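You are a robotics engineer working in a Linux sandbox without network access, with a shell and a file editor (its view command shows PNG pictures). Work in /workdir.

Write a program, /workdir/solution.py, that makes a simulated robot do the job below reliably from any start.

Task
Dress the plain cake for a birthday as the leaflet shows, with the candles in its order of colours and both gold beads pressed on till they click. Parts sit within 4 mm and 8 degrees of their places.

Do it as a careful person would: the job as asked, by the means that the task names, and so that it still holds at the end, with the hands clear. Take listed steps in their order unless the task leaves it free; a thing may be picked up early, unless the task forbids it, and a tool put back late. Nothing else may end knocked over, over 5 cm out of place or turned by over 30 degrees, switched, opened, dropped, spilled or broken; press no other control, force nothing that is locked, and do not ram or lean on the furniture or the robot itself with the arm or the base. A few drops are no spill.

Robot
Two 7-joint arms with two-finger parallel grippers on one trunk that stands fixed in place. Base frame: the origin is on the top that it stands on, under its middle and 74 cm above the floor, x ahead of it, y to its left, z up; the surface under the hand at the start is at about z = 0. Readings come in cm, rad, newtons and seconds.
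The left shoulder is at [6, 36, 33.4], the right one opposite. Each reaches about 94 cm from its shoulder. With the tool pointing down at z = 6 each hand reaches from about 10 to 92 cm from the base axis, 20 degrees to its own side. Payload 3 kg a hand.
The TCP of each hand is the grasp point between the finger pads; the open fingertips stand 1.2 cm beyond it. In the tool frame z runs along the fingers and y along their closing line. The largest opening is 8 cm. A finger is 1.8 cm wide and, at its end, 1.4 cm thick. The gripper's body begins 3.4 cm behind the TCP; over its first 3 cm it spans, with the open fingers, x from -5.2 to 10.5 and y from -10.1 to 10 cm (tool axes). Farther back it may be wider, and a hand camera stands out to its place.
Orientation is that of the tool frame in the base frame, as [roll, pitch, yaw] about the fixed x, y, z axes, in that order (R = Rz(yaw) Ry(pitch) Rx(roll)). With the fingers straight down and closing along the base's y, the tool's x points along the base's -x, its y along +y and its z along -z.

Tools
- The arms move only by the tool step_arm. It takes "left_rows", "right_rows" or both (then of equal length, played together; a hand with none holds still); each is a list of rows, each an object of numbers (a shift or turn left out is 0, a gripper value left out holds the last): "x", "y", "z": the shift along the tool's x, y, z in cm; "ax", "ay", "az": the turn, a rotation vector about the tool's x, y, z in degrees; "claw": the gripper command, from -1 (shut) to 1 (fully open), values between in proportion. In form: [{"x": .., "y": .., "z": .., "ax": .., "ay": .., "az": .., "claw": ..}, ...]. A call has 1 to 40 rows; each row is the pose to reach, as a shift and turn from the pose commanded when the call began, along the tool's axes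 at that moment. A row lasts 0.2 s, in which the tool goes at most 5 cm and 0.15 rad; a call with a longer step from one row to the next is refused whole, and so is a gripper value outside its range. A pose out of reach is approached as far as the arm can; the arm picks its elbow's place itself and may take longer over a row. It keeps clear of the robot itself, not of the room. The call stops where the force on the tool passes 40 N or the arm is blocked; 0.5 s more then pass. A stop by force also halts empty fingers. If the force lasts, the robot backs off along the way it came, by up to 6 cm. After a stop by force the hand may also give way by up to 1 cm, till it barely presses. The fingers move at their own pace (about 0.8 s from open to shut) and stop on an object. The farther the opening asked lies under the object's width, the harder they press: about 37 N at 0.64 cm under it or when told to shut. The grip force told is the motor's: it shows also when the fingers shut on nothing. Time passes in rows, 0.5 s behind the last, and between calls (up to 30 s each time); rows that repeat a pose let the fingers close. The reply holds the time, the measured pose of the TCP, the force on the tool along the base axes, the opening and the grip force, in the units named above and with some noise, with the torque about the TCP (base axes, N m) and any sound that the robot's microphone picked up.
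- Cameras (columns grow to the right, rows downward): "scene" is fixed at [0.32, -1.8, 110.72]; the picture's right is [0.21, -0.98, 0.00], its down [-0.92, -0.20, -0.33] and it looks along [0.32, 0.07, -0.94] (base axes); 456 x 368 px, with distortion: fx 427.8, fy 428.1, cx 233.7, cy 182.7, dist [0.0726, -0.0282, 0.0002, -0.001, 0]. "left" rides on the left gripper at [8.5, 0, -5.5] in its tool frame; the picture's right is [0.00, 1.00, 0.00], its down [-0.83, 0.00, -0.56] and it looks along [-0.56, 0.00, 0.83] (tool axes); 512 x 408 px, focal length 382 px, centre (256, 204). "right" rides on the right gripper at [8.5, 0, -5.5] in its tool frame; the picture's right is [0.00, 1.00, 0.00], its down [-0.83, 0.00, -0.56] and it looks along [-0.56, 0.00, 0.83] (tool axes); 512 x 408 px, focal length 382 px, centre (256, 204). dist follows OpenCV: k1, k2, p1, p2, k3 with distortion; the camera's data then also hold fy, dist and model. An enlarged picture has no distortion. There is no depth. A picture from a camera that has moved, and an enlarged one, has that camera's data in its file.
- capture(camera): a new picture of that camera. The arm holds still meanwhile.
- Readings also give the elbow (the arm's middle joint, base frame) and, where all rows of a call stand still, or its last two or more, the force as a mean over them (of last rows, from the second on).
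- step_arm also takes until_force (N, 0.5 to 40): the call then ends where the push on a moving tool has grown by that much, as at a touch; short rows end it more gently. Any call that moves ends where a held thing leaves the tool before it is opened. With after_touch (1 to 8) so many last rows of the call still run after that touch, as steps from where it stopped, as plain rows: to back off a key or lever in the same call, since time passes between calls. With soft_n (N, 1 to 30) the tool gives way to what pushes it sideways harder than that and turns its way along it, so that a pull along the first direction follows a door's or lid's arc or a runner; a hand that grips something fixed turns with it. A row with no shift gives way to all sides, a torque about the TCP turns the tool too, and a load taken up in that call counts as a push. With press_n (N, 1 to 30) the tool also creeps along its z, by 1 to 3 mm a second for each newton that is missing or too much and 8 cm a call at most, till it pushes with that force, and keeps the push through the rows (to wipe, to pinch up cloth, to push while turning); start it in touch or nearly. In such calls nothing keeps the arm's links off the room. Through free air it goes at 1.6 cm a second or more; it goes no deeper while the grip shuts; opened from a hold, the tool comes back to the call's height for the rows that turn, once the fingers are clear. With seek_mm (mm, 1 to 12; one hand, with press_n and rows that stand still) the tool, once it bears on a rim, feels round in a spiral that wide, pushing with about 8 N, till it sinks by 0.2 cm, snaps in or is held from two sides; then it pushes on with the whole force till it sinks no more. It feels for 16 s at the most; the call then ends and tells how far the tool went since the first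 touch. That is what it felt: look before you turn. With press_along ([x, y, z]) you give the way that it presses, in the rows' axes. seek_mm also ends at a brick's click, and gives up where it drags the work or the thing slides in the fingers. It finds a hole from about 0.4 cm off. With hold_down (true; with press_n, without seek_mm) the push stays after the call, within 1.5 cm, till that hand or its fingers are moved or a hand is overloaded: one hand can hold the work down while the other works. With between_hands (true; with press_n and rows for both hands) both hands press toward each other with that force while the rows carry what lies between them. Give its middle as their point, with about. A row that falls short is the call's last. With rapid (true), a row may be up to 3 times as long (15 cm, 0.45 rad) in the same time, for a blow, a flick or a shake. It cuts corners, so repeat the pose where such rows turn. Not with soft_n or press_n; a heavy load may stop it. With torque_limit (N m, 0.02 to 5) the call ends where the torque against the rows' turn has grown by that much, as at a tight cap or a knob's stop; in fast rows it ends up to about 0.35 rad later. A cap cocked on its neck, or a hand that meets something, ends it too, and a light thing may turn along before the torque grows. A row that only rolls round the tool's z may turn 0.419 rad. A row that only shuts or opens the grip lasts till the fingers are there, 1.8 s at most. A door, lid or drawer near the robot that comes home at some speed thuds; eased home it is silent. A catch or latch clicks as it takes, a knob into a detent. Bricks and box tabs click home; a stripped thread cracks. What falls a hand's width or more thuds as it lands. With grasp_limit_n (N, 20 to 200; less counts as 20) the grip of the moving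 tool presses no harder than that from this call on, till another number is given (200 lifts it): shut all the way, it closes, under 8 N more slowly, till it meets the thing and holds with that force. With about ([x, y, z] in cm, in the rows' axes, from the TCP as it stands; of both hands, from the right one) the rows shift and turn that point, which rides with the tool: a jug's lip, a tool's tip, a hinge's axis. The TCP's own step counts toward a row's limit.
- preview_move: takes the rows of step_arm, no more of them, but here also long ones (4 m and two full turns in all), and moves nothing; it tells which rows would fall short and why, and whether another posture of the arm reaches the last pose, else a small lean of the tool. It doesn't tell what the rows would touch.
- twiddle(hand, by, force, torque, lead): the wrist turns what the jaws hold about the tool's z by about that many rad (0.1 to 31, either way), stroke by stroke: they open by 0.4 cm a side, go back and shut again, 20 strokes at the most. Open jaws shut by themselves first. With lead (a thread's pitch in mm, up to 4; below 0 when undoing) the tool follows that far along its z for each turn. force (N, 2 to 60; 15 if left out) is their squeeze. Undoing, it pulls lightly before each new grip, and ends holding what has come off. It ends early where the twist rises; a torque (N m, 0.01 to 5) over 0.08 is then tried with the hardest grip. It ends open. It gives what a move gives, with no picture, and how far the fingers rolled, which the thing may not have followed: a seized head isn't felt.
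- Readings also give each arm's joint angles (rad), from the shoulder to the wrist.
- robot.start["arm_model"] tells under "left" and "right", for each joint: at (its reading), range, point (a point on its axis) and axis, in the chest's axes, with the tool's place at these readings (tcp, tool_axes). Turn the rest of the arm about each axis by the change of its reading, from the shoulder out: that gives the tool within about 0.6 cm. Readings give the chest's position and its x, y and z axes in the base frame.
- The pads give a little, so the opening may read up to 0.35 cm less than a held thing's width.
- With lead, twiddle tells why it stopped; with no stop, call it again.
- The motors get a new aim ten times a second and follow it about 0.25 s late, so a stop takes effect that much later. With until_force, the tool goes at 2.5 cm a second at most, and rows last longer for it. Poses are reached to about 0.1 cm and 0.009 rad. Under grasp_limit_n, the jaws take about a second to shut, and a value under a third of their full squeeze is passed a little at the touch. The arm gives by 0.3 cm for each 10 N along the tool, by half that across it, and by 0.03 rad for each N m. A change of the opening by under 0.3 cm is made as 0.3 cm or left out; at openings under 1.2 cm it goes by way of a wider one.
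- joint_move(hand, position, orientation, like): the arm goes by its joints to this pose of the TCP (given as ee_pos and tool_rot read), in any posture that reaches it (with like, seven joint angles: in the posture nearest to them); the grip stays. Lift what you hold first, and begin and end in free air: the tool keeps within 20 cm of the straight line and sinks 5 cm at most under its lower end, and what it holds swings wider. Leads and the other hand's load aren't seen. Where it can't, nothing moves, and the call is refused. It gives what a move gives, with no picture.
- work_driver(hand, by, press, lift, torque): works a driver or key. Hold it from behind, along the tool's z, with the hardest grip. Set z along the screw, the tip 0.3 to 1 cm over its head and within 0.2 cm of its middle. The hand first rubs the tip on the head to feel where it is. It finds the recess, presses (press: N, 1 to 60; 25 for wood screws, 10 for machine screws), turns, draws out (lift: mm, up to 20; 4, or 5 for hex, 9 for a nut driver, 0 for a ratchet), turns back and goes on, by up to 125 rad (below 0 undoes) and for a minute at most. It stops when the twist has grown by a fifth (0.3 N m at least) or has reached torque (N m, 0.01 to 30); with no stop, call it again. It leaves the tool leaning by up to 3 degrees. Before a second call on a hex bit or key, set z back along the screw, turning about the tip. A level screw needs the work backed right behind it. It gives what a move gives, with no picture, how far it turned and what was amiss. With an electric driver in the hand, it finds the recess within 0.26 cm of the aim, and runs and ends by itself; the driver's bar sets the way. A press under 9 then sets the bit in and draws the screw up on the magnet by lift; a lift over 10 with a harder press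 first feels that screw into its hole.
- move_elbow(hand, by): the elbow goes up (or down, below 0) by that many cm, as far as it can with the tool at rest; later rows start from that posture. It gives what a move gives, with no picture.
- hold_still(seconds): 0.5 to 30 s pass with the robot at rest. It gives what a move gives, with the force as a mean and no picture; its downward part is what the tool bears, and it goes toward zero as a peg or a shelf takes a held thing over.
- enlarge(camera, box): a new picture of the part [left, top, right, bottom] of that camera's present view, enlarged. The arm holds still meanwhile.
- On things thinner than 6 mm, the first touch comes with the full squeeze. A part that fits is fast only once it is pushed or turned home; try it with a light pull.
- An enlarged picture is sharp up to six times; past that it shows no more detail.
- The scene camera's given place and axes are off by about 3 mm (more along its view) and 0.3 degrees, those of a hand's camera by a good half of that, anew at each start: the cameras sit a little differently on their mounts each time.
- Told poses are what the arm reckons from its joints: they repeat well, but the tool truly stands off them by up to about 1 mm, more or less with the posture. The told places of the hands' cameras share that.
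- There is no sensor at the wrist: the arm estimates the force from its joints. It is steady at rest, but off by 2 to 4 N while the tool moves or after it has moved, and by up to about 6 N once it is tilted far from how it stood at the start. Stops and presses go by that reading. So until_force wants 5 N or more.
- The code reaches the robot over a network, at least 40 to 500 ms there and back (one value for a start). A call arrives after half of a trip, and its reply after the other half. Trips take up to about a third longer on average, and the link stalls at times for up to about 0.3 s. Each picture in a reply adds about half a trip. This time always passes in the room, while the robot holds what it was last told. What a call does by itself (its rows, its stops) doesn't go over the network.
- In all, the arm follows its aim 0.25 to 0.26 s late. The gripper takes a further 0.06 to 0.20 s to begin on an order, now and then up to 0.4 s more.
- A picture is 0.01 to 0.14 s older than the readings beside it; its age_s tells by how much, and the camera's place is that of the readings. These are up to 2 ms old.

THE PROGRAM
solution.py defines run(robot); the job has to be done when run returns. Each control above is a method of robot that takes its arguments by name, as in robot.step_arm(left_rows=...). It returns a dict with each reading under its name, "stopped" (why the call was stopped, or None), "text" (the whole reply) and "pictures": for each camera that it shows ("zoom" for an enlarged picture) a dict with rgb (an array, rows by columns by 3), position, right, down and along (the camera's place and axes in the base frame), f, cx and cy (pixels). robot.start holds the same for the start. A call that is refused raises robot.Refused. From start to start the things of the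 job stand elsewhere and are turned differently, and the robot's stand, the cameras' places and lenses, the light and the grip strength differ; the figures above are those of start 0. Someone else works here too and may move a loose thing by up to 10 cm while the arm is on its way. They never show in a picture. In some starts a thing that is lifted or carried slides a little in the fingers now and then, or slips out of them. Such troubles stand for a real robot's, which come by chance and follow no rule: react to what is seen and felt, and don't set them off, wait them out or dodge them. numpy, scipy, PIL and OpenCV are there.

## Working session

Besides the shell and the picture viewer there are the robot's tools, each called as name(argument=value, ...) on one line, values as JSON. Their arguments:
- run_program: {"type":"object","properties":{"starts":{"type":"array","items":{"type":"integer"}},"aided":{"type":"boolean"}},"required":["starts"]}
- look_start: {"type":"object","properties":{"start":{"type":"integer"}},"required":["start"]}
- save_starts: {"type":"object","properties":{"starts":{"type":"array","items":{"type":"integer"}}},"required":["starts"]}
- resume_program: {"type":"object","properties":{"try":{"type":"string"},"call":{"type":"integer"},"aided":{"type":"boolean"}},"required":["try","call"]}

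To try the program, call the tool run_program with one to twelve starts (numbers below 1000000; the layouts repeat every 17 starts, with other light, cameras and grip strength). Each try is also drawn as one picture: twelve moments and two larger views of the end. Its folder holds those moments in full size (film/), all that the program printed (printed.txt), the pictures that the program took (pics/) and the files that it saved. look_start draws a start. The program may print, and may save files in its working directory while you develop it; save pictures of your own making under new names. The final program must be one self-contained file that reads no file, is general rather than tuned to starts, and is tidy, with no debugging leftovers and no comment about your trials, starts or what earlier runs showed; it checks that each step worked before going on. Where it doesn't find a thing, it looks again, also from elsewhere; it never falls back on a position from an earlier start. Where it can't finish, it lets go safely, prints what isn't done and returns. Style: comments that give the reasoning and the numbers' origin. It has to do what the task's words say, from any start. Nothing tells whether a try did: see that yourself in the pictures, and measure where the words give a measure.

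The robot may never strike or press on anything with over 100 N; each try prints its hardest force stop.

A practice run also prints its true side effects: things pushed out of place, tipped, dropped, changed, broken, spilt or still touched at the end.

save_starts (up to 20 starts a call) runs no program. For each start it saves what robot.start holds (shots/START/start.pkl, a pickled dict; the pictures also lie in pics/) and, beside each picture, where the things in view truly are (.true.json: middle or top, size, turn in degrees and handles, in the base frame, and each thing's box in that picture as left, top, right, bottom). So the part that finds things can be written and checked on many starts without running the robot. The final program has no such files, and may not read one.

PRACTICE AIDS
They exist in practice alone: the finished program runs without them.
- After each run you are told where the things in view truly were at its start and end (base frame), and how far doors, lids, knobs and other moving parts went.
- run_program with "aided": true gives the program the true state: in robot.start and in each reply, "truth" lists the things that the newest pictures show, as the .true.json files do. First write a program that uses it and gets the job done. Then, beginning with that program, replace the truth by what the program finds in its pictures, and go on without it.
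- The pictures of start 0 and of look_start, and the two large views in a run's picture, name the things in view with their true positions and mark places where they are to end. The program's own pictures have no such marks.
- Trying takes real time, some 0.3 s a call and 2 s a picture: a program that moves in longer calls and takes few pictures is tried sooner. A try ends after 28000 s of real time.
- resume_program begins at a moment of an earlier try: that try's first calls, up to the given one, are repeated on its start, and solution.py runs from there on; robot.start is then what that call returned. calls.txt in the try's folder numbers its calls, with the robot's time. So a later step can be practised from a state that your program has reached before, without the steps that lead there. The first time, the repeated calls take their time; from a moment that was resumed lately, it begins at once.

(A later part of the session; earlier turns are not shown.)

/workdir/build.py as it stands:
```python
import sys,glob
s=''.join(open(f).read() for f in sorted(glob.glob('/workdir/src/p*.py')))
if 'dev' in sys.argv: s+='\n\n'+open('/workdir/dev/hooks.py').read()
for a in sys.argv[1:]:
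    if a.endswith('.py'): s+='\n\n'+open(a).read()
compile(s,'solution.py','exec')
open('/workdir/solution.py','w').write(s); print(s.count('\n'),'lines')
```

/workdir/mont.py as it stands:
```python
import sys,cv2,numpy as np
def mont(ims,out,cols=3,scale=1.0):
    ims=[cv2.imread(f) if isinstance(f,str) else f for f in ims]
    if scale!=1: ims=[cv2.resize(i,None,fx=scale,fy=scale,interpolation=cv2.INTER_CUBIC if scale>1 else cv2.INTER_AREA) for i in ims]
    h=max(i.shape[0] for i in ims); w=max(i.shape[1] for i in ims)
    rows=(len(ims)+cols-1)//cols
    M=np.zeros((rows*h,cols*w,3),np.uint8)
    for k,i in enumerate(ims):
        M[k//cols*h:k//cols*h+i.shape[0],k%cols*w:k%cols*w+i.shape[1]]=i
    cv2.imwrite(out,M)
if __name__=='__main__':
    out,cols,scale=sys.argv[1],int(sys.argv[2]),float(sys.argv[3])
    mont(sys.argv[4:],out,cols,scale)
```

```bash
cd /workdir; cat src/p7_plan.py
```

```text
# ---------------------------------------------------------------- planning

OTHER = {'left': 'right', 'right': 'left'}
# Where an idle hand waits: high on its own side, clear of the boards and of the other arm.
PARKED = {side: pose((30, 1.45 * at[1], 40), tool_rotation(0.3 * np.sign(at[1]), -20 * DEG))
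          for side, at in SHOULDER.items()}
AIR = 2.5       # the room that a hand needs where a move by the joints begins or ends


def cheapest(costs, count=None):
    """The indices of the finite costs, the lowest first."""
    return zip(*np.unravel_index(np.argsort(costs, None)[:np.isfinite(costs).sum()][:count], costs.shape))


def best_posture(side, tool, world, room):
    """The cheapest posture for a tool pose in which the arm keeps that much room, or None."""
    q, cost = postures(side, tool, 150)
    q = q[np.argsort(cost)[:np.isfinite(cost).sum()]][::2]
    if len(q):
        rooms = world.ball_room(forward(side, q)[1], room + 2)
        for wanted in (room + 2, room):
            if rooms.max() >= wanted - 0.01:
                return q[np.argmax(rooms >= wanted - 0.01)]
    return None


def followed(side, tools, joints):
    """The posture in which an arm ends that goes through these nearby tool poses, or None if it has to jump."""
    for tool in tools[np.linspace(0, len(tools) - 1, 4).astype(int)[1:]]:
        before, joints = joints, posture_near(side, tool, joints)
        if joints is None or np.abs(joints - before).max() > 0.3:
            return None
    return joints


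def body_at(side, joints, opening):
    tool, balls = forward(side, joints)
    return hand_world(tool, opening) + World(balls=balls)


@functools.cache
def parked_joints(side):
    return best_posture(side, PARKED[side], FIXTURES, 1)


class Router:
    """Finds joint angles to pass through on the way to a goal, by growing a tree of free moves from each end."""
    chance = np.random.default_rng(0)

    def __init__(self, arm, goal, world):
        self.arm, self.world, self.ends = arm, world, np.array([arm.joints, goal])
        self.end_places, self.end_rooms = self.rooms(self.ends)

    def rooms(self, joints):
        tools, balls = forward(self.arm.side, joints)
        balls = np.concatenate([balls, moved_balls(tools, self.arm.load_balls())], 1)
        room = np.minimum(self.world.hand_room(tools, self.arm.opening, 4).min(0), self.world.ball_room(balls, 4))
        return tools[:, :3, 3], room

    def reached(self, a, b, wanted):
        """The posture farthest along from a to b that one joint move gets to with the wanted room, or None."""
        steps = along_line(a, b, 0.05)
        places, room = self.rooms(steps)
        # Near both ends of the whole way it is enough to keep most of the room that is there.
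        least = (np.minimum(0.6 * self.end_rooms, self.end_rooms - 0.1)
                 + 0.15 * norm(places[:, None] - self.end_places, axis=2)).min(1)
        count = np.argmin(np.append(room >= np.minimum(least, wanted), False))
        while count > 5 or count == len(steps):
            # joint_move takes no way that strays 20 cm from the straight line or sinks 5 cm under its lower end.
            way = places[:count]
            if (norm(way - np.linspace(way[0], way[-1], count), axis=1).max() < 17
                    and way[:, 2].min() > way[[0, -1], 2].min() - 4):
                return steps[count - 1]
            count = count * 2 // 3
        return None

    def aims(self, count):
        """Postures to grow toward: the other end, both ends raised, then any near the straight way."""
        yield self.ends[1]
        for height, end in itertools.product((12, 24), self.ends[::-1]):
            raised = posture_near(self.arm.side, shifted(forward(self.arm.side, end)[0], EZ * height), end)
            yield parked_joints(self.arm.side) if raised is None else raised
        share = np.clip(self.chance.uniform(-0.3, 1.3, (4 * count, 1)), 0, 1)
        q = self.ends[0] + share * np.diff(self.ends, axis=0) + self.chance.normal(0, 0.5, (4 * count, 7))
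        q = np.clip(q, LOWEST + 0.15, HIGHEST - 0.15)
        yield from q[self.rooms(q)[1] > 3.9][:count]

    def stops(self):
        for wanted, count in ((3.5, 40), (2, 150)):
            trees = [[[end]] for end in self.ends]      # each entry is a way from that end

            def grown(tree, toward):
                way = min(tree, key=lambda way: norm(way[-1] - toward))
                joints = self.reached(way[-1], toward, wanted)
                if joints is not None:
                    tree.append(way + [joints])
                return joints

            for i, toward in enumerate(self.aims(count)):
                new = grown(trees[i % 2], toward)
                if new is not None and np.array_equal(grown(trees[1 - i % 2], new), new):
                    return self.shortened(trees[0][-1] + trees[1][-1][-2::-1], wanted)
        raise Trouble(f'the {self.arm.side} arm has no free way')

    def shortened(self, way, wanted):
        if len(way) == 1:
            return []
        i = next((i for i in range(len(way) - 1, 1, -1)
                  if np.array_equal(self.reached(way[0], way[i], wanted), way[i])), 1)
        return [way[i]] + self.shortened(way[i:], wanted)


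def viewpoint(arms, world, target, distance, slants, facing=None):
    """The arm and its joint angles for a clear look at a target from about that far and slant (degrees off upright).

    facing is the azimuth, seen from the target, that the camera should best be at.
    """
    yaw, slant, far = (a.ravel() for a in np.meshgrid(np.arange(0, 360, 15) * DEG, np.array(slants) * DEG,
                                                      distance + np.array([0, 6, 14])))
    tools = pose(rotation=tool_rotation(yaw, slant - CAMERA_LEAN))
    tools = shifted(tools, target - apply(tools @ MOUNT, EZ * far[:, None, None])[:, 0])
    common = 0.1 * (far - distance) + 2 * np.abs(slant - slants[0] * DEG)
    common += np.where(world.hand_room(tools, 8, 4).min(0) > 3, 0, np.inf)
    if facing is not None:
        common += 1 + np.cos(yaw - facing)
    costs = np.array([common + posture_costs(arm.side, tools) + 0.2 * angle_between(tools[:, :3, 1], arm.tool[:3, 1])
                      + 0.02 * norm(target - SHOULDER[arm.side]) for arm in arms])
    for a, i in cheapest(costs):
        if world.in_sight(apply(tools[i], MOUNT[:3, 3]), target, 4):
            joints = best_posture(arms[a].side, tools[i], world, 2)
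            if joints is not None:
                return arms[a], joints
    raise Trouble('no place to look from')


def aim(tool, kind, T, held):
    """The tool pose nearest to this one in which a part, held so, is at pose T but for its spin."""
    M = T[:3, :3].T @ tool[:3, :3] @ held[:3, :3]
    spin = np.arctan2(M[1, 0] - M[0, 1], M[0, 0] + M[1, 1])
    return T @ pose(rotation=turn_z(spin if kind.round else np.pi * round(spin / np.pi))) @ inverse(held)


class Stance(NamedTuple):
    """Where a hand takes or leaves a part. It comes from a posture in free air, and straight down the last bit."""
    tool: np.ndarray
    rise: float             # the height of that last bit
    away: np.ndarray        # the shift from its top to free air
    joints: np.ndarray


class Stances:
    """The tool poses for a part: a row for each grip (or each pose of the part) and a column for each spin.

    Costs are worked out for all at once from the hand's room and the arm's posture. The whole arm and the way up
    are checked only for a pose that is about to be chosen.
    """

    def __init__(self, world, kind, T, grips, rise, shunned=(), rows=True):
        self.world, self.kind, self.rise = world, kind, rise
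        spins = kind.spins[:1] if np.all(grips.rough) else kind.spins
        self.tools = (T[..., None, :, :] @ spins @ inverse(grips.held)[..., None, :, :]).reshape(-1, len(spins), 4, 4)
        self.held = np.broadcast_to(grips.held, (len(self.tools), 4, 4))
        self.openings, self.widths = (np.broadcast_to(a, len(self.tools)) for a in (grips.opening, grips.width))
        room = np.zeros((2, *self.tools.shape[:2]))
        free = np.broadcast_to(np.reshape(rows, (-1, 1)), room.shape[1:])
        room[:, free] = world.hand_room(self.tools[free], self.openings[np.nonzero(free)[0]], 2)
        free = room.min(0) > 0.12
        self.costs = {side: np.full(free.shape, np.inf) for side in SHOULDER}
        for side, costs in self.costs.items() if free.any() else ():
            costs[free] = (0.12 / room[0, free] + 0.4 / room[1, free] + posture_costs(side, self.tools[free])
                           + 0.02 * norm(self.tools[free][:, :3, 3] - SHOULDER[side], axis=1))
        # What has gone wrong before is tried again only for want of anything else.
        for side, tool in shunned:
            self.costs[side] += 2 * (norm(self.tools[..., :3, :] - tool[:3], axis=-2) < (0.4, 0.4, 0.4, 2)).all(-1)

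    def best(self, side, row=None):
        """The cheapest stance that stands the full check, in one row or in all; or None."""
        costs = self.costs[side] if row is None else self.costs[side][row:row + 1]
        for _ in range(40):
            i, spin = np.unravel_index(np.argmin(costs), costs.shape)
            if np.isinf(costs[i, spin]):
                break
            stance = self.checked(side, i + (row or 0), spin)
            if stance:
                return stance
            # Poses turned much the same way are likely to fail as well, so others are tried before them.
            tools = self.tools if row is None else self.tools[row:row + 1]
            costs += 0.3 * (norm(tools[..., :3, :3] - tools[i, spin, :3, :3], axis=(-2, -1)) < 0.3)
            costs[i, spin] = np.inf
        costs[:] = np.inf
        return None

    def checked(self, side, row, spin):
        tool, opening = self.tools[row, spin], self.openings[row]
        world = self.world + body_at(OTHER[side], parked_joints(OTHER[side]), 8)
        shutting = np.linspace(opening, self.widths[row], 5)
        if self.world.hand_room(np.array([tool] * len(shutting)), shutting, 1).min() < 0.03:
            return None
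        low = best_posture(side, tool, world, 0.5)
        if low is None:
            return None
        skin = apply(tool @ self.held[row], self.kind.skin)
        heights = np.concatenate([np.arange(0, 5, 0.5), np.arange(5, 20)])
        beyond = np.maximum(heights - self.rise, 0)
        # Close to its shoulder the arm cannot fold any further, and has to rise outward.
        for slope in (0, 1):
            away = np.outer(beyond, EZ + slope * unit((tool[:3, 3] - SHOULDER[side]) * (1, 1, 0)))
            tools = pose(away + np.outer(heights - beyond, EZ)) @ tool
            balls = moved_balls(tools @ self.held[row], self.kind.balls)
            room, load_room = world.hand_room(tools, opening, 3).min(0), world.ball_room(balls, 3)
            own_room = room_to_hand(apply(inverse(tools), skin), opening).min(1)
            top = np.argmax((np.min([room, load_room, own_room], 0) > AIR) & (heights >= max(5, self.rise)))
            if not top or min(room[:top].min(), own_room[:top].min()) < 0.1:
                continue
            if slope and load_room[:top][beyond[:top] > 0].min(initial=1) < 0.3:
                continue
            joints = followed(side, tools[:top + 1], low)
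            if joints is not None and world.ball_room(forward(side, joints)[1], 3) > 1.5:
                return Stance(tool, self.rise, away[top], joints)
        return None


def sight_costs(kind, held):
    """How ill the hand's camera would see a part, held so, meet its place; inf if that is out of the picture."""
    costs = np.zeros(len(held))
    feet = np.array([(0, 0, 0)] if kind.round else [(-6, 0, 0), (6, 0, 0)])
    for below in (0.3, 4):
        seen = apply(inverse(MOUNT) @ held, feet - EZ * below)
        costs[(np.abs(seen[..., :2]) > 0.97 * HALF_VIEW * seen[..., 2:]).any((1, 2))] = np.inf
    # Holes are best seen from some 40 degrees off upright; a pole's top shows from any side.
    slant = angle_between(apply(inverse(held), MOUNT[:3, 3]) - feet.mean(0), EZ)
    if kind is not BEAD:
        costs[slant > 72 * DEG] = np.inf
    return costs + 0.8 * np.abs(slant - 38 * DEG) + 0.5 * angle_between(held[:, :3, 2], -EZ)


def elbow_room(world, places):
    """How far places are from all that stands higher than a board, up to the 12 cm that a hand can use."""
    points = places * (1, 1, 0) + EZ * 2
    rooms = [prism.distance(points) for prism in world.prisms if prism.high[2] > 1]
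    rooms += [norm(points - ball[:3], axis=1) - ball[3] for ball in world.balls]
    return np.min(rooms, 0, initial=12)


def for_leaving(grips):
    """To let go, the fingers need to open only a little."""
    return grips._replace(opening=grips.width + 0.7)


class Meeting(NamedTuple):
    """A hand-over: both arms' postures, with the taker BACK cm short of the part, and its grip."""
    giver: np.ndarray
    taker: np.ndarray
    grip: Grip


BACK = 7


class Planner:
    """Finds how a part gets to its goal: straight from hand to place, by way of the other hand, or laid down anew."""
    # What the last two ways cost on top of a grip; a plain placing costs about 3.
    DETOURS = (7, 12)

    def __init__(self, scene, part, goal, shunned):
        self.scene, self.part, self.kind, self.goal, self.shunned = scene, part, part.kind, goal, shunned
        self.world = scene.world(without=part)

    def at_goal(self, grips, rows=True):
        return Stances(self.world, self.kind, self.goal, for_leaving(grips), self.kind.entry + 2, self.shunned, rows)

    def picking(self):
        """The arm, grip and stance to pick the part up with, such that it can go on from there."""
        grips, T = self.kind.grips, self.scene.grounded(self.part)
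        picks = Stances(self.world, self.kind, self.kind.squared(T), grips, 3.5 if self.part.racked else 1.5,
                        self.shunned)
        sight = sight_costs(self.kind, grips.held)
        usable = np.isfinite(sight + np.minimum(*picks.costs.values()).min(1))
        places = self.at_goal(grips, usable)
        sides, ways = list(SHOULDER), (self.placing, self.handing_over, self.laying_down)
        onward = np.array([[places.costs[side].min(1) + sight, *np.outer(self.DETOURS, np.ones(len(sight)))]
                           for side in sides])
        while True:
            picking = np.array([picks.costs[side].min(1) + grips.cost for side in sides])
            totals = picking[:, None] + onward
            s, way, g = np.unravel_index(np.argmin(totals), totals.shape)
            if np.isinf(totals[s, way, g]):
                return None
            stance = picks.best(sides[s], g)
            if stance and picks.costs[sides[s]][g].min() + grips.cost[g] <= picking[s, g]:
                if ways[way](sides[s], grips.at(g)):
                    return sides[s], grips.at(g), stance
                onward[s, way, g] = np.inf

    def rough_picking(self):
        """The same for a part that no proper grip can take where it is. It is only carried into the open."""
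        T = self.scene.grounded(self.part)
        for count in () if self.part.racked else (6000, 40000):
            grips = self.kind.rough_grips(T, count)
            picks = Stances(self.world, self.kind, T, grips, 1.5, self.shunned)
            costs = np.array([picks.costs[side][:, 0] + grips.cost for side in SHOULDER])
            for s, g in cheapest(costs, 150):
                side, grip = list(SHOULDER)[s], grips.at(g)
                shut = grip._replace(held=self.kind.centred(grip.held))
                # Off the middle, the part is pushed there by one finger, so its way must be level and free.
                pushed = apply(picks.tools[g, 0] @ np.linspace(grip.held, shut.held, 4), self.kind.skin)
                if self.world.room(pushed + EZ * 0.15, 1).min() > 0 and (stance := picks.best(side, g)):
                    if self.laying_down(side, shut):
                        return side, grip, stance
        return None

    def placing(self, side, grip):
        if grip.rough or np.isinf(sight_costs(self.kind, grip.held[None])[0]):
            return None
        return self.at_goal(grip).best(side)

    def takes(self):
        """The grips from above that a taker may use, and their stances at the goal."""
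        grips = self.kind.grips
        grips = grips._replace(cost=grips.cost + sight_costs(self.kind, grips.held))
        grips = grips.at(np.isfinite(grips.cost) & (grips.held[:, 2, 2] < -0.85))
        return grips, self.at_goal(grips)

    def handing_over(self, side, grip):
        if len(self.kind.stretches) < 2 or grip.rough:
            return None
        (takes, places), taker = self.takes, OTHER[side]
        costs = takes.cost + places.costs[taker].min(1)
        rows = np.argsort(costs)[:min(40, np.isfinite(costs).sum())]
        # The giver's hand is thought of as high above the table, so that only the hands are in each other's way.
        giver = pose(EZ * 100)
        tools = giver @ grip.held @ self.kind.spins[::3 if self.kind.round else 1] @ inverse(takes.held[rows])[:, None]
        hand = hand_world(giver, grip.width) + hand_world(giver, grip.opening)
        room = hand.hand_room(tools.reshape(-1, 4, 4), takes.opening[rows].repeat(tools.shape[1]), 2)
        room = room.reshape(2, *tools.shape[:2])
        totals = np.where(room.min(0) > 0.2, costs[rows, None] + 0.2 / (room[0] + 0.01) + 1 / (room[1] + 0.01), np.inf)
        for i, spin in cheapest(totals, 30):
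            tool, take = tools[i, spin], takes.at(rows[i])
            # The taker comes along its own z and the giver leaves along its own.
            steps = pose(np.outer((0.7, 1.5, 3, 5, BACK), EZ))
            passing = np.concatenate([tool @ inverse(steps), steps @ tool])
            if (hand.hand_room(passing, take.opening, 1).min() > 0.2 and places.best(taker, rows[i])
                    and hand.in_sight(apply(tool, MOUNT[:3, 3]), tool[:3, 3], 2)):
                joints = self.meeting(side, inverse(giver) @ tool)
                if joints:
                    return Meeting(*joints, take)
        return None

    def meeting(self, side, between):
        """Postures, in the free space over the table's middle, in which the two hands stand so to each other."""
        turns = Rotation.random(150, random_state=0).as_matrix()
        gives = np.concatenate([pose(place, turns) for place in ((36, 0, 42), (44, 0, 50))])
        takes, back = gives @ between, pose(np.linspace(0 * EZ, -EZ * BACK, 4))
        # Each hand should come from its own side, so that the arms don't cross.
        crossing = np.sign(SHOULDER[side][1]) * (gives[:, 1, 2] - takes[:, 1, 2])
        costs = posture_costs(side, gives) + posture_costs(OTHER[side], takes) + 2 * crossing
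        for i, in cheapest(costs, 15):
            giver = best_posture(side, gives[i], self.world, 4)
            if giver is None or self.world.hand_room(np.array([gives[i], takes[i]]), 8, 5).min() < 4:
                continue
            taker = best_posture(OTHER[side], takes[i], self.world + body_at(side, giver, 4), 2.5)
            if taker is None or World(balls=forward(side, giver)[1]).hand_room(takes[i][None], 4, 2).min() < 1:
                continue
            backed = {s: followed(s, tool @ back, q)
                      for s, tool, q in ((side, gives[i], giver), (OTHER[side], takes[i], taker))}
            if all(q is not None and self.world.ball_room(forward(s, q)[1], 4) > 3 for s, q in backed.items()):
                return giver, backed[OTHER[side]]
        return None

    def open_places(self):
        """Level places on the table or a board with the most room round them, well apart."""
        grid = np.array([(x, y, 0) for x in range(16, 52, 3) for y in range(-51, 52, 3)], float)
        grid[:, 2] = np.where(self.world.room_to_prisms(grid + EZ * 0.4, 1) > 0, 0, 0.8)
        round_it = np.array([direction(a, np.pi / 2) for a in np.arange(12) * np.pi / 6]) * (self.kind.shape.reach + 1)
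        level = np.abs(self.world.room_to_prisms(grid[:, None] + round_it + EZ * 0.3, 1) - 0.3).max(1) < 0.1
        room = level * elbow_room(self.world, grid)
        places = []
        while len(places) < 5 and room.max() > self.kind.shape.reach + 2:
            places.append(grid[np.argmax(room)])
            room[norm(grid - places[-1], axis=1) < 12] = 0
        return places

    def laying_down(self, side, grip, anyhow=False):
        """A stance to lay the part down at an open place, in a handier rest than it had or out of a tight spot."""
        tilt = angle_between(self.part.origin[:3, 2], EZ) / DEG
        rank = np.argmin(np.abs(np.array(self.kind.rests) - tilt))
        rests = [self.kind.resting(np.zeros(3), 0, rest * DEG)
                 for rest in self.kind.rests[:None if anyhow else rank + self.part.crowded]]
        # Out of a rough grip it is put down just as it lay.
        as_it_lay = self.kind.standing_on(np.zeros(3), self.part.origin[:3, :3])
        for rest in [as_it_lay] if grip.rough else rests + [as_it_lay] * anyhow:
            turned = pose(EZ * 0.1, turn_z(np.arange(12) * np.pi / 6)) @ rest
            alone = Stances(World(), self.kind, shifted(turned[::4], EX * 40), grip, 1.5)
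            for place in self.open_places if np.isfinite(np.minimum(*alone.costs.values())).any() else ():
                poses = shifted(turned, place)
                stance = Stances(self.world, self.kind, poses, for_leaving(grip), 1.5, self.shunned).best(side)
                if stance:
                    return stance
        return None
```

```bash
cd /workdir; cat src/p8_job.py
```

```text
# ---------------------------------------------------------------- the job

class Place:
    """Where one part belongs: in a hole of the cake, or on the parts that fill other places."""

    def __init__(self, name, kind, colour=None, hole=None, on=()):
        self.name, self.kind, self.colour, self.hole, self.on = name, kind, colour or kind.colours[0], hole, on
        self.part = None

    def marks(self, scene):
        """The things whose poses fix this place."""
        return [place.part for place in self.on] or [scene.cake]

    def mouths(self, scene):
        """The points at which the part first meets what takes it."""
        if self.on:
            return np.array([apply(part.estimate.T, EZ * part.kind.shape.solids[0].high[2])
                             for part in self.marks(scene)])
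        return apply(scene.cake.estimate.T, [(*self.hole, CAKE_TOP)])

    def goal(self, scene):
        mouths = self.mouths(scene)
        along = mouths[-1] - mouths[0] if len(mouths) > 1 else scene.cake.estimate.T[:3, 0]
        return pose(mouths.mean(0) - EZ * self.kind.entry, turn_z(np.arctan2(along[1], along[0])))


class Job:
    # Places on the table to look down on. The first three show its middle and both sides; the rest, its fringes.
    OUTLOOKS = [np.array((x, y, 0.0)) for x, y in ((36, 0), (36, -30), (36, 30), (22, -12), (22, 12), (48, -42),
                                                   (48, 42), (24, -54), (24, 54), (44, 0))]
    ROUNDS = 14     # steps (picks, hand-overs, tries to place) that one part may take

    def __init__(self, robot):
        self.arms = {side: Arm(robot, side) for side in SHOULDER}
        self.scene, self.places, self.shunned = Scene(), [], []
        self.last_seen, self.cake_in_doubt = None, False

    # ------------------------------------------------------------ getting about

    def travel(self, arm, joints, make_room=True):
        """Takes an arm through free air; the other one first gets out of its way."""
        other = self.arms[OTHER[arm.side]]
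        if make_room and not other.part:
            self.travel(other, parked_joints(other.side), make_room=False)
        if np.abs(arm.joints - joints).max() < 0.03:
            return
        for stop in Router(arm, joints, self.scene.world() + other.body()).stops():
            arm.swing(stop)
            self.check_load(arm)
        arm.rest()
        self.check_load(arm)

    def check_load(self, arm):
        """If the part has slipped out, it is noted as lying somewhere below the hand."""
        if arm.has_lost():
            part = arm.let_go(arm.grip.opening)
            self.lose(part, part.estimate.centre)
            raise Trouble(f'the {part.kind.name} slipped out of the hand')

    def lose(self, part, near):
        self.scene.parts = [other for other in self.scene.parts if other is not part]
        self.last_seen = self.scene.surface(near)

    def go_look(self, target, distance, slants, facing=None, without=None):
        """Brings a free hand's camera to look at a target, and returns that arm."""
        free = [arm for arm in self.arms.values() if not arm.part]
        arm, joints = viewpoint(free, self.scene.world(without), target, distance, slants, facing)
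        self.travel(arm, joints)
        return arm

    # ------------------------------------------------------------ finding things

    def find_leaflet(self):
        """Finds the leaflet, which stands at the back of the table, and returns the candles' colours in its order."""
        for y in (0, 20, -20, 40, -40):
            arm = self.go_look(np.array([42, y, 27.0]), 30, (42, 35), facing=np.pi)
            view = arm.picture()
            arm.calibrate(view)
            guesses = [Estimate.about(LEAFLET, pose((x, y + dy, 0.8), turn_z((yaw - 90) * DEG) @ turn(EX * LEAFLET_LEAN)),
                                      (1, 2.5, 0.1), (0.005, 0.005, 2 * DEG))
                       for x in range(40, 59, 3) for dy in (-16, -8, 0, 8, 16) for yaw in (-8, -4, 0, 4, 8)]
            self.scene.leaflet = fit = best_fits(guesses, view, 6)[0]
            drawn = apply(fit.T, DRAWN_CANDLES)
            if fit.support > 0.35 and view.shows(view.project(drawn), 20).all():
                view = arm.picture(drawn, 8)
                fit = fit.loosened(0.1).fitted([view])
                stroke = np.outer(np.linspace(-0.5, 0.5, 11), EY)
                readings = []
                # The strokes are 4 mm wide, so a few sideways shifts are tried and the clearest reading is kept.
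                for shift in np.linspace(-0.2, 0.2, 9):
                    seen = np.array([tint_at(view, apply(fit.T, at + stroke + EX * shift)) for at in DRAWN_CANDLES])
                    match = (seen - seen.mean(0)) @ unit([TINTS[colour] for colour in CANDLE_COLOURS]).T
                    order = linear_sum_assignment(-match)[1]
                    readings.append((match[range(5), order].min(), [CANDLE_COLOURS[i] for i in order]))
                clarity, order = max(readings)
                if clarity > 0.1:
                    return order
            self.scene.leaflet = None
        raise Trouble('the leaflet could not be read')

    def look_for_cake(self, arm, view):
        middle = rosette_ring(view)
        return self.scene.fit_cake(arm.picture([middle + EZ * CAKE_TOP], 9), middle)

    def find_cake_again(self):
        for place in [self.scene.cake.estimate.centre] + self.OUTLOOKS[:3]:
            arm = self.go_look(place, 50, (0, 15, 30))
            if self.look_for_cake(arm, arm.picture()):
                return
        raise Trouble('the cake cannot be found')

    def find_board(self, near):
        arm = self.go_look(near, 50, (0, 10, 20))
        for T, half in patches(arm.picture(), 'teal', 0.8, 1):
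            if half.min() > 11 and norm(T[:2, 3] - near[:2]) < 20:
                if board := self.scene.fit_board(arm.picture([T[:3, 3]], 16), T):
                    # What stands in a rack shows best from the side.
                    slots, T = apply(self.scene.boards[board], board.slots) + EZ * 5, self.scene.boards[board]
                    arm = self.go_look(slots.mean(0), 38, (30, 20, 40, 10), np.arctan2(-T[1, 1], -T[0, 1]))
                    return self.scene.take_stock(arm.picture(slots, 7), board)

    def find_tray(self, near):
        arm = self.go_look(near, 45, (0, 10, 20))
        for T, half in patches(arm.picture(), 'blue', TRAY_TOP, 3)[:1]:
            self.scene.fit_tray(arm.picture([T[:3, 3] + EZ * TRAY_TOP], 11), T)

    def survey(self):
        """Finds the cake, the tray and the boards with what stands in their racks."""
        for count, place in enumerate(self.OUTLOOKS):
            if count >= 3 and self.scene.cake and len(self.scene.boards) == len(BOARDS):
                return
            arm = self.go_look(place, 55, (0, 10, 20))
            view = arm.picture()
            arm.calibrate(view)
            if not self.scene.cake:
                self.look_for_cake(arm, view)
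            for T, half in patches(view, 'teal', 0.8, 1):
                if half.min() > 5 and all(norm(T[:3, 3] - known[:3, 3]) > 16 for known in self.scene.boards.values()):
                    self.find_board(T[:3, 3])
            for T, half in patches(view, 'blue', TRAY_TOP, 3)[:1] if self.scene.tray is None else ():
                self.find_tray(T[:3, 3])
        if not self.scene.cake:
            raise Trouble('the cake cannot be found')

    def missing(self):
        """The kind and colour of each part that the job needs and whose whereabouts are not known."""
        wanted = [(place.kind, place.colour) for place in self.places]
        for part in self.scene.parts + [arm.part for arm in self.arms.values() if arm.part]:
            if (part.kind, part.colour) in wanted:
                wanted.remove((part.kind, part.colour))
        return wanted

    def search(self, outlooks):
        """Looks down from one place after another till no loose part is missing."""
        for place, height, slants in outlooks:
            if not self.missing():
                return
            try:
                arm = self.go_look(place, height, slants)
            except Trouble:
                continue
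            view = arm.picture()
            for colour in dict.fromkeys(colour for _, colour in self.missing()):
                for spot in itertools.islice(self.scene.spots(view, colour), 8):
                    kinds = dict.fromkeys(kind for kind, wanted in self.missing() if wanted == colour)
                    if not kinds:
                        break
                    self.examine(arm, spot, kinds, colour)

    def examine(self, arm, spot, kinds, colour):
        view = arm.picture([spot + EZ], 2.5 * max(kind.shape.reach for kind in kinds))
        fit, kind = max(((self.scene.identify(view, kind, spot)[0], kind) for kind in kinds),
                        key=lambda entry: entry[0].evidence)
        apart = all(norm(part.estimate.centre - fit.centre) > 1 for part in self.scene.parts)
        if fit.support > 0.5 and fit.evidence > 0 and apart:
            self.scene.parts.append(Part(kind, colour, fit))

    def search_everywhere(self, near=None):
        close = [] if near is None else [(near, 42, (0, 10, 20)), (near, 36, (35, 25))]
        self.search(close + [(place, 55, (0, 10, 20)) for place in self.OUTLOOKS[1:3][::-1] + self.OUTLOOKS])

    def study(self, part):
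        """Makes sure how a loose part lies: from above, then aslant till one reading stands out."""
        kind, centre = part.kind, part.estimate.centre
        distance = 20 + 1.5 * kind.shape.reach
        arm = self.go_look(centre, distance, (0, 10, 20, 30), without=part)
        view = arm.picture([centre], kind.shape.reach + 2.5)
        rivals = self.scene.identify(view, kind, self.scene.surface(centre), part)
        for turned in (0, 2, -2) if rivals[0].support > 0.45 else ():
            T = rivals[0].T
            # A banner is looked at from its flat side, anything else from its foot's.
            side = -T[:3, 2] if kind.round else T[:3, 1] * np.sign(T[:3, 1] @ (view.eye - rivals[0].centre + EX))
            facing = np.arctan2(side[1], side[0]) + turned if turned or np.hypot(*side[:2]) > 0.4 else None
            arm = self.go_look(rivals[0].centre, distance, (40, 30, 50, 20), facing, part)
            view = arm.picture([rivals[0].centre], kind.shape.reach + 1.5)
            rivals = best_fits([rival.loosened(0.12, 2 * DEG) for rival in rivals], view, 5, self.scene.screens(part))
            unlike = [rival for rival in rivals if angle_between(rival.T[:3, 2], rivals[0].T[:3, 2]) > 15 * DEG
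                      and (kind.round or abs(rival.T[:3, 2] @ rivals[0].T[:3, 2]) < 0.9)]
            if rivals[0].support > 0.5 and all(rivals[0].evidence > rival.evidence + 1 for rival in unlike):
                break
        if rivals[0].support < 0.45:
            self.lose(part, centre)
            raise Trouble(f'the {kind.name} is no longer where it was')
        part.estimate, part.eye = rivals[0], view.eye
        if kind is BANNER and not reads_upright(view, part.estimate):
            part.estimate.T = part.estimate.T @ pose(2 * kind.shape.centre, turn_y(np.pi))

    # ------------------------------------------------------------ handling a part

    def pick(self, part, place):
        if not part.racked:
            self.study(part)
        kind = part.kind
        part.origin = part.estimate.T
        part.crowded = elbow_room(self.scene.world(part), part.estimate.centre[None])[0] < 7
        planner = Planner(self.scene, part, place.goal(self.scene), self.shunned)
        plan = planner.picking() or planner.rough_picking()
        if not plan:
            raise Trouble(f'there is no way to take the {kind.name}')
        side, grip, stance = plan
        arm = self.arms[side]
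        self.travel(arm, stance.joints)
        arm.open_to(grip.opening)
        try:
            for above in (stance.rise, 0):
                view = arm.picture(apply(part.estimate.T, kind.shape.box), 1)
                if not part.follow(view, self.scene.screens(part), (0.3, 4 * DEG)):
                    if part.racked:
                        self.lose(part, part.estimate.centre)
                    raise Trouble(f'the {kind.name} has moved')
                target = aim(stance.tool, kind, part.estimate.T, grip.held)
                self.keep_to_plan(arm, target, stance, grip.opening, part)
                arm.reach(shifted(target, EZ * above))
            arm.shut_on(part, grip)
            part.racked = False
            self.scene.parts.remove(part)
        except Trouble:
            self.shunned.append((side, stance.tool))
            arm.open_to(grip.opening)
            raise
        finally:
            arm.withdraw(stance)
        self.check_load(arm)

    def keep_to_plan(self, arm, target, stance, opening, part=None):
        """A corrected pose may differ a little from the planned one, as long as the hand still has room."""
        shift = norm(target[:3, 3] - stance.tool[:3, 3])
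        twist = Rotation.from_matrix(target[:3, :3].T @ stance.tool[:3, :3]).magnitude()
        tips, rest = self.scene.world(part).hand_room(shifted(target, EZ * 0.15)[None], opening, 1)[:, 0]
        if shift > 1 or twist > 12 * DEG or tips <= 0 or rest < -0.05:
            raise Trouble(f'the {arm.side} hand needs a new plan')

    def see_load(self, arm, view, screens):
        """Measures how the part sits in the fingers now; it may have slid or turned between the pads."""
        self.check_load(arm)
        pivot, held = EZ * 0.3, arm.held
        guesses = [held.loosened(0.01, 0.1 * DEG).favoured(0.5)]
        for angle in (-20, -10, 0, 10, 20):
            T = pose(pivot, turn_y(angle * DEG)) @ shifted(held.T, -pivot)
            guesses.append(Estimate.about(held.shape, T, (0.3, 0.02, 0.3), np.array([0.5, 5, 0.5]) * DEG, pivot))
        fit = best_fits([guess.moved(arm.tool) for guess in guesses], view, 4, screens)[0]
        if fit.support > 0.35:
            arm.held = fit.moved(inverse(arm.tool))
        return fit.support > 0.35

    def hand_over(self, giver, meeting):
        taker, part, grip = self.arms[OTHER[giver.side]], giver.part, meeting.grip
        self.travel(giver, meeting.giver)
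        taker.open_to(grip.opening)
        self.travel(taker, meeting.taker, make_room=False)
        giver.rest()
        self.check_load(giver)
        part.estimate, start = giver.held.moved(giver.tool).loosened(0.1), taker.tool
        try:
            for short in (2, 0):
                view = taker.picture(apply(part.estimate.T, part.kind.shape.box), 1)
                if not part.follow(view, [giver.screen()], (0.4, 8 * DEG)):
                    raise Trouble(f'the {part.kind.name} is not to be seen in the other hand')
                giver.held = part.estimate.moved(inverse(giver.tool))
                target = aim(start, part.kind, part.estimate.T, grip.held)
                if hand_world(giver.tool, giver.opening).hand_room(target[None], grip.opening, 1).min() <= 0:
                    raise Trouble('the hands need a new plan')
                taker.reach(target @ pose(-EZ * short), guard=12)
            taker.shut_on(part, grip)
        except Trouble:
            taker.open_to(grip.opening)
            taker.glide(start)
            giver.rest()
            raise
        giver.let_go(giver.grip.opening)
        giver.glide(giver.tool @ pose(-EZ * BACK), 1.0)
        self.travel(giver, parked_joints(giver.side), make_room=False)

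    def lay_down(self, arm, stance):
        self.travel(arm, stance.joints)
        # The guard ends the way down if the part meets the table early.
        arm.reach(shifted(stance.tool, EZ * stance.rise))
        arm.glide(stance.tool, 0.2, guard=6)
        self.check_load(arm)
        self.scene.parts.append(arm.let_go(for_leaving(arm.grip).opening))
        arm.withdraw(stance)

    def line_up(self, arm, place, stance):
        """Brings the part to just over its place, watching both in the same picture. Returns the tool's pose at home."""
        kind = place.kind
        for gap in (2.0, 0.4, 0.4, 0.4):
            points = np.vstack([place.mouths(self.scene), apply(arm.tool @ arm.held.T, kind.shape.box)])
            view = arm.picture(points, 1.5) if place.on else arm.picture()
            if not self.see_load(arm, view, self.scene.screens()):
                raise Trouble(f'the {kind.name} is not to be seen in the hand')
            for mark in place.marks(self.scene):
                screens = self.scene.screens(mark) + [(kind.shape, arm.tool @ arm.held.T)]
                if not mark.follow(view, screens, (0.3, 1.5 * DEG)) and gap > 1:
                    self.cake_in_doubt = True
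                    raise Trouble(f'the place of the {place.name} is not where it was')
            home = aim(stance.tool, kind, place.goal(self.scene), arm.held.T)
            self.keep_to_plan(arm, home, stance, for_leaving(arm.grip).opening)
            over = shifted(home, EZ * (kind.entry + gap))
            miss = apply(over @ arm.held.T, np.zeros(3)) - apply(arm.tool @ arm.held.T, np.zeros(3))
            if gap < 1 and norm(miss[:2]) < 0.06 and abs(miss[2]) < 0.2:
                break
            arm.reach(over, 1.0)
        return home

    def press_bead(self, arm, home):
        """Pushes the bead down its pole a millimetre at a time till it clicks."""
        idle, start, pushed = arm.force[2], arm.tool, 0
        clicked = False
        while not clicked and arm.force[2] - idle < 32 and pushed < 3.0:
            step = 0.12 if arm.force[2] - idle > 4 or arm.tool[2, 3] < home[2, 3] + 0.6 else 0.25
            reply = arm.glide(shifted(arm.tool, -EZ * step))
            clicked, pushed = 'snap' in reply['text'] or 'click' in reply['text'], pushed + step
            # A push that builds up while the bead is still high means that it sits on the pole's end.
            if arm.force[2] - idle > 8 and arm.tool[2, 3] > home[2, 3] + BEAD.entry - 0.3:
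                break
        # The arm is a spring: it is eased back before the fingers open.
        arm.rise(max(pushed - (start[2, 3] - arm.tool[2, 3]), 0))
        return clicked

    def push_home(self, arm, kind, home):
        """Lowers a loosely fitting part, the first bit slowly. Once it is well in, it may slide the rest by itself."""
        for left, step, guard in ((kind.entry - 0.5, 0.08, 6), (0.3 if kind is BANNER else 0.08, 0.25, 8)):
            if arm.glide(shifted(home, EZ * left), step, guard)['stopped']:
                break
        return arm.tool[2, 3] - home[2, 3] < 0.5 * kind.entry

    def insert(self, arm, place, stance):
        self.travel(arm, stance.joints)
        kind = place.kind
        try:
            home = self.line_up(arm, place, stance)
            went_in = self.press_bead(arm, home) if kind is BEAD else self.push_home(arm, kind, home)
            self.check_load(arm)
            if not went_in:
                raise Trouble(f'the {place.name} did not go in')
            part = arm.let_go(for_leaving(arm.grip).opening)
            self.scene.parts.append(part)
        finally:
            arm.withdraw(stance)
        part.estimate = Estimate.about(kind.shape, place.goal(self.scene), (0.05, 0.05, 0.15), DEG)
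        if not self.sits(arm, part, place):
            raise Trouble(f'the {place.name} does not sit right')
        place.part, part.place = part, place

    def sits(self, arm, part, place):
        """Whether a new picture shows the part within the task's 4 mm and 8 degrees of its place, with some to spare."""
        view = arm.picture(apply(part.estimate.T, part.kind.shape.box), 1.5)
        if not part.follow(view, self.scene.screens(part), (0.3, 3 * DEG)):
            return False
        goal = place.goal(self.scene)
        return (norm(part.estimate.centre - apply(goal, part.kind.shape.centre)) < 0.35
                and angle_between(part.estimate.T[:3, 2], EZ) < 7 * DEG)

    def fill(self, place):
        """Gets one place filled, deciding anew after each step from what is known then."""
        for _ in range(self.ROUNDS):
            try:
                self.advance(place)
            except Trouble as trouble:
                print(f'{place.name}: {trouble}')
            if place.part:
                return
        raise Trouble(f'the {place.name} could not be put in place')

    def advance(self, place):
        for arm in self.arms.values():
            if arm.part:
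                arm.rest()
                self.check_load(arm)
        if self.cake_in_doubt:
            self.cake_in_doubt = False
            self.find_cake_again()
        arm = next((arm for arm in self.arms.values() if arm.part), None)
        if arm is None:
            for board, T in list(self.scene.boards.items()):
                if board.kind is place.kind and (place.kind, place.colour) in self.missing():
                    self.find_board(T[:3, 3])
            if (place.kind, place.colour) in self.missing():
                self.search_everywhere(self.last_seen)
            parts = [part for part in self.scene.parts
                     if not part.place and (part.kind, part.colour) == (place.kind, place.colour)]
            if not parts:
                raise Trouble('it cannot be found')
            goal = place.goal(self.scene)[:3, 3]
            part = min(parts, key=lambda part: (part.failures, norm(part.estimate.centre - goal)))
            part.failures += 1
            return self.pick(part, place)
        planner = Planner(self.scene, arm.part, place.goal(self.scene), self.shunned)
        grip = arm.grip._replace(held=arm.held.T)
        arm.setbacks += 1
        if arm.setbacks <= 3 and (stance := planner.placing(arm.side, grip)):
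            self.shunned.append((arm.side, stance.tool))
            self.insert(arm, place, stance)
        elif arm.setbacks <= 3 and (meeting := planner.handing_over(arm.side, grip)):
            self.hand_over(arm, meeting)
        elif stance := planner.laying_down(arm.side, grip) or planner.laying_down(arm.side, grip, anyhow=True):
            self.lay_down(arm, stance)
        else:
            raise Trouble('there is no way on with this grip')

    # ------------------------------------------------------------ the whole

    def dress_cake(self):
        for arm in self.arms.values():
            arm.rise(14)
        colours = self.find_leaflet()
        poles = [Place(f'{side} pole', POLE, hole=hole) for side, hole in zip(('left', 'right'), POLE_HOLES)]
        holders = [Place(f'holder {i + 1}', HOLDER, hole=hole) for i, hole in enumerate(HOLDER_HOLES)]
        candles = [Place(f'{colour} candle', CANDLE, colour, on=[holder]) for colour, holder in zip(colours, holders)]
        beads = [Place(f'bead on the {pole.name}', BEAD, on=[pole]) for pole in poles]
        # The leaflet's order. The arc is filled from its middle, where neighbours would be most in the fingers' way.
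        self.places = (poles + [Place('banner', BANNER, on=poles)] + beads
                       + [row[i] for row in (holders, candles) for i in (2, 1, 3, 0, 4)])
        self.survey()
        self.search_everywhere()
        for place in self.places:
            self.shunned = []
            self.fill(place)

    def finish(self):
        for arm in self.arms.values():
            self.travel(arm, parked_joints(arm.side), make_room=False)


def run(robot):
    job = Job(robot)
    try:
        job.dress_cake()
    except Trouble as trouble:
        print('Stopped:', trouble)
    job.finish()
```

```bash
cd /workdir; cat dev/replay.py dev/lib.py
```

```text
"""python3 dev/replay.py RUN [own]: re-runs src (or the run's own solution.py) on the recorded replies."""
import sys,glob,pickle,os,re
sys.path.insert(0,'/workdir'); sys.path.insert(0,'/workdir/dev')
import cv2,numpy as np
class End(BaseException): pass
def rundir(r):
    if r=='last': return sorted(glob.glob('/workdir/runs/*'),key=lambda s:int(os.path.basename(s).split('_')[0]))[-1]
    return r if os.path.isdir(r) else glob.glob('/workdir/runs/*%s'%r)[-1]
def records(run):
    run=rundir(run); rec=pickle.load(open(run+'/rec.pkl','rb'))
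    files=sorted((f for f in glob.glob(run+'/pics/*.png') if not os.path.basename(f).startswith('000')),key=lambda f:int(os.path.basename(f).split('_')[0]))
    k=0
    for n,a,r in rec[1:]:
        if not isinstance(r,str):
            for p in r['pictures'].values(): p['file']=files[k]; k+=1
    return rec
def filled(p):
    if p['rgb'] is None: p['rgb']=cv2.imread(p['file'])[:,:,::-1].copy()
    return p
class Replay:
    class Refused(Exception): pass
    def __init__(s,run,upto=10**9):
        s.rec=records(run); s.start=s.rec[0][2]; s.i=0; s.upto=upto
    def __getattr__(s,name):
        def call(**k):
            s.i+=1
            if s.i>=len(s.rec) or s.i>s.upto: raise End('end')
            n,a,r=s.rec[s.i]
            if n!=name: raise End('diverged at %d: %s for %s'%(s.i,name,n))
            if isinstance(r,str): raise s.Refused(r)
            return {**r,'pictures':{c:filled(dict(p)) for c,p in r['pictures'].items()}}
        return call
def program(run,own=True):
    G={}
    if own: exec(compile(open(rundir(run)+'/solution.py').read(),rundir(run)+'/solution.py','exec'),G)
    else:
        for f in sorted(glob.glob('/workdir/src/p*.py'))+['/workdir/dev/hooks.py']: exec(compile(open(f).read(),f,'exec'),G)
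    G['_D'].quiet=True; G['_D'].f=open('/workdir/v/replay.txt','w'); return G
def play(run,G,upto=10**9):
    """Returns the local variables of each frame at the moment of call upto+1."""
    try: G['run'](Replay(run,upto))
    except End as e:
        print(e); tb=e.__traceback__; F={}
        while tb: F[tb.tb_frame.f_code.co_name]=dict(tb.tb_frame.f_locals); tb=tb.tb_next
        return F
if __name__=='__main__':
    play(sys.argv[1],program(sys.argv[1],'own' in sys.argv))
import sys,glob,pickle,time,os
sys.path.insert(0,'/workdir'); sys.path.insert(0,'/workdir/dev')
from mont import mont
for _f in sorted(glob.glob('/workdir/src/p*.py')): exec(compile(open(_f).read(),_f,'exec'))
np.set_printoptions(precision=3, suppress=True, linewidth=150)
def ds(i): return pickle.load(open('/workdir/data/L%d.pkl'%i,'rb'))
def rawview(p,fix=np.eye(4)):
    R=np.stack([p['right'],p['down'],p['along']],1); R=Rotation.from_matrix(R).as_matrix()
    return View(p['rgb'],pose(p['position'],R)@fix,p['f'],(p['cx']-0.5,p['cy']-0.5))
def loadpic(f):
    import json
    d=json.load(open(f[:-4]+'.json')); d={k:(np.array(v) if isinstance(v,list) else v) for k,v in d.items()}
    d['rgb']=cv2.imread(f)[:,:,::-1].copy(); return d
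def draw(view,ests,screens=(),k=1,crop=None,text=None):
    im=np.ascontiguousarray(view.rgb[:,:,::-1])
    im=cv2.resize(im,None,fx=k,fy=k,interpolation=cv2.INTER_CUBIC)
    for e in (ests if isinstance(ests,list) else [ests]):
        _,px,n,w,_=e.in_view(view,screens)
        for p in px: cv2.circle(im,tuple(np.round(((p+.5)*k-.5)*16).astype(int)),16,(0,0,255),-1,cv2.LINE_AA,4)
    if crop:
        c=(view.project(e.centre)+.5)*k
        im=cv2.getRectSubPix(im,(crop,crop),(float(round(c[0]))+.5*(1-crop%2),float(round(c[1]))+.5*(1-crop%2)))
    if text: cv2.putText(im,text,(2,12),0,0.42,(255,0,0),1)
    return im
def lastrun():
    return sorted(glob.glob('/workdir/runs/*'),key=lambda s:int(os.path.basename(s).split('_')[0]))[-1]
```

```bash
cd /workdir; python3 build.py dev
```

```text
2210 lines
```

run_program(starts=[0], aided=true)

```text
start 0: the program ran to its end; ended at 272 s after 175 calls; force stops 0; side effects: bd banner is still touched; picture: runs/023_start0/film.png
truly, at the start (base frame, cm): iced plain cake middle [33.9, 4.0, 3.8], turned -179.0 degrees; candle holder middle [42.9, 35.9, 1.9], turned -160.0 degrees; red candle middle [38.5, 27.1, 4.4], turned -90.0 degrees; candle holder middle [45.7, 39.6, 2.7], turned -57.0 degrees; yellow candle middle [38.5, 40.3, 4.4], turned -90.0 degrees; candle holder middle [29.2, 48.9, 1.9], turned -16.0 degrees; green candle middle [38.5, 22.7, 4.4], turned -90.0 degrees; candle holder middle [32.0, 24.9, 1.9], turned 97.0 degrees; blue candle middle [38.5, 31.5, 4.4], turned -90.0 degrees; candle holder middle [46.3, 23.3, 2.7], turned -150.0 degrees; purple candle middle [38.5, 35.9, 4.4], turned -90.0 degrees; banner pole middle [43.3, -19.6, 8.4], turned -83.0 degrees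; banner pole middle [44.6, -29.6, 8.4], turned -83.0 degrees; birthday banner middle [31.2, -35.1, 2.3], turned 15.0 degrees; pole bead middle [20.5, -20.1, 0.9], turned 62.0 degrees; pole bead middle [46.7, -39.4, 0.9], turned 80.0 degrees
truly, at the end (base frame, cm): iced plain cake middle [33.9, 4.0, 3.8], turned -179.0 degrees; candle holder middle [42.9, 35.9, 1.9], turned -160.0 degrees; red candle middle [38.5, 27.1, 4.4], turned -90.0 degrees; candle holder middle [45.7, 39.6, 2.7], turned -57.0 degrees; yellow candle middle [38.5, 40.3, 4.4], turned -90.0 degrees; candle holder middle [29.2, 48.9, 1.9], turned -16.0 degrees; green candle middle [38.5, 22.7, 4.4], turned -90.0 degrees; candle holder middle [32.0, 24.9, 1.9], turned 97.0 degrees; blue candle middle [38.5, 31.5, 4.4], turned -90.0 degrees; candle holder middle [46.3, 23.3, 2.7], turned -150.0 degrees; purple candle middle [38.5, 35.9, 4.4], turned -90.0 degrees; banner pole middle [39.9, 0.5, 12.7], turned -70.0 degrees; banner pole middle [27.9, 0.3, 12.7], turned -59.0 degrees; birthday banner middle [35.7, -31.3, 6.7], turned 1.0 degrees; pole bead middle [20.5, -20.1, 0.9], turned 62.0 degrees; banner board middle [37.0, -25.4, 1.6], turned -83.0 degrees
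banner: the right arm refused: it found no way there; nothing moved
banner: the right arm refused: it found no way there; nothing moved
banner: the right arm refused: it found no way there; nothing moved
banner: the right arm refused: it found no way there; nothing moved
banner: the right arm refused: it found no way there; nothing moved
banner: the right arm refused: it found no way there; nothing moved
banner: the right arm refused: it found no way there; nothing moved
banner: the right arm refused: it found no way there; nothing moved
banner: the right arm refused: it found no way there; nothing moved
banner: the right arm refused: it found no way there; nothing moved
banner: the right arm refused: it found no way there; nothing moved
banner: the right arm refused: it found no way there; nothing moved
banner: the right arm refused: it found no way there; nothing moved
Stopped: the banner could not be put in place
1732, in travel
    arm.swing(stop)
    ~~~~~~~~~^^^^^^
  File "solution.py", line 923, in swing
    reply = self.call(self.robot.joint_move, hand=self.side, position=tool[:3, 3].tolist(), like=joints.tolist(),
                      orientation=Rotation.from_matrix(tool[:3, :3]).as_euler('xyz').tolist())
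  File "solution.py", line 915, in call
    raise Trouble(f'the {self.side} arm refused: {refusal}') from refusal
<run_path>.Trouble: the right arm refused: it found no way there; nothing moved
```

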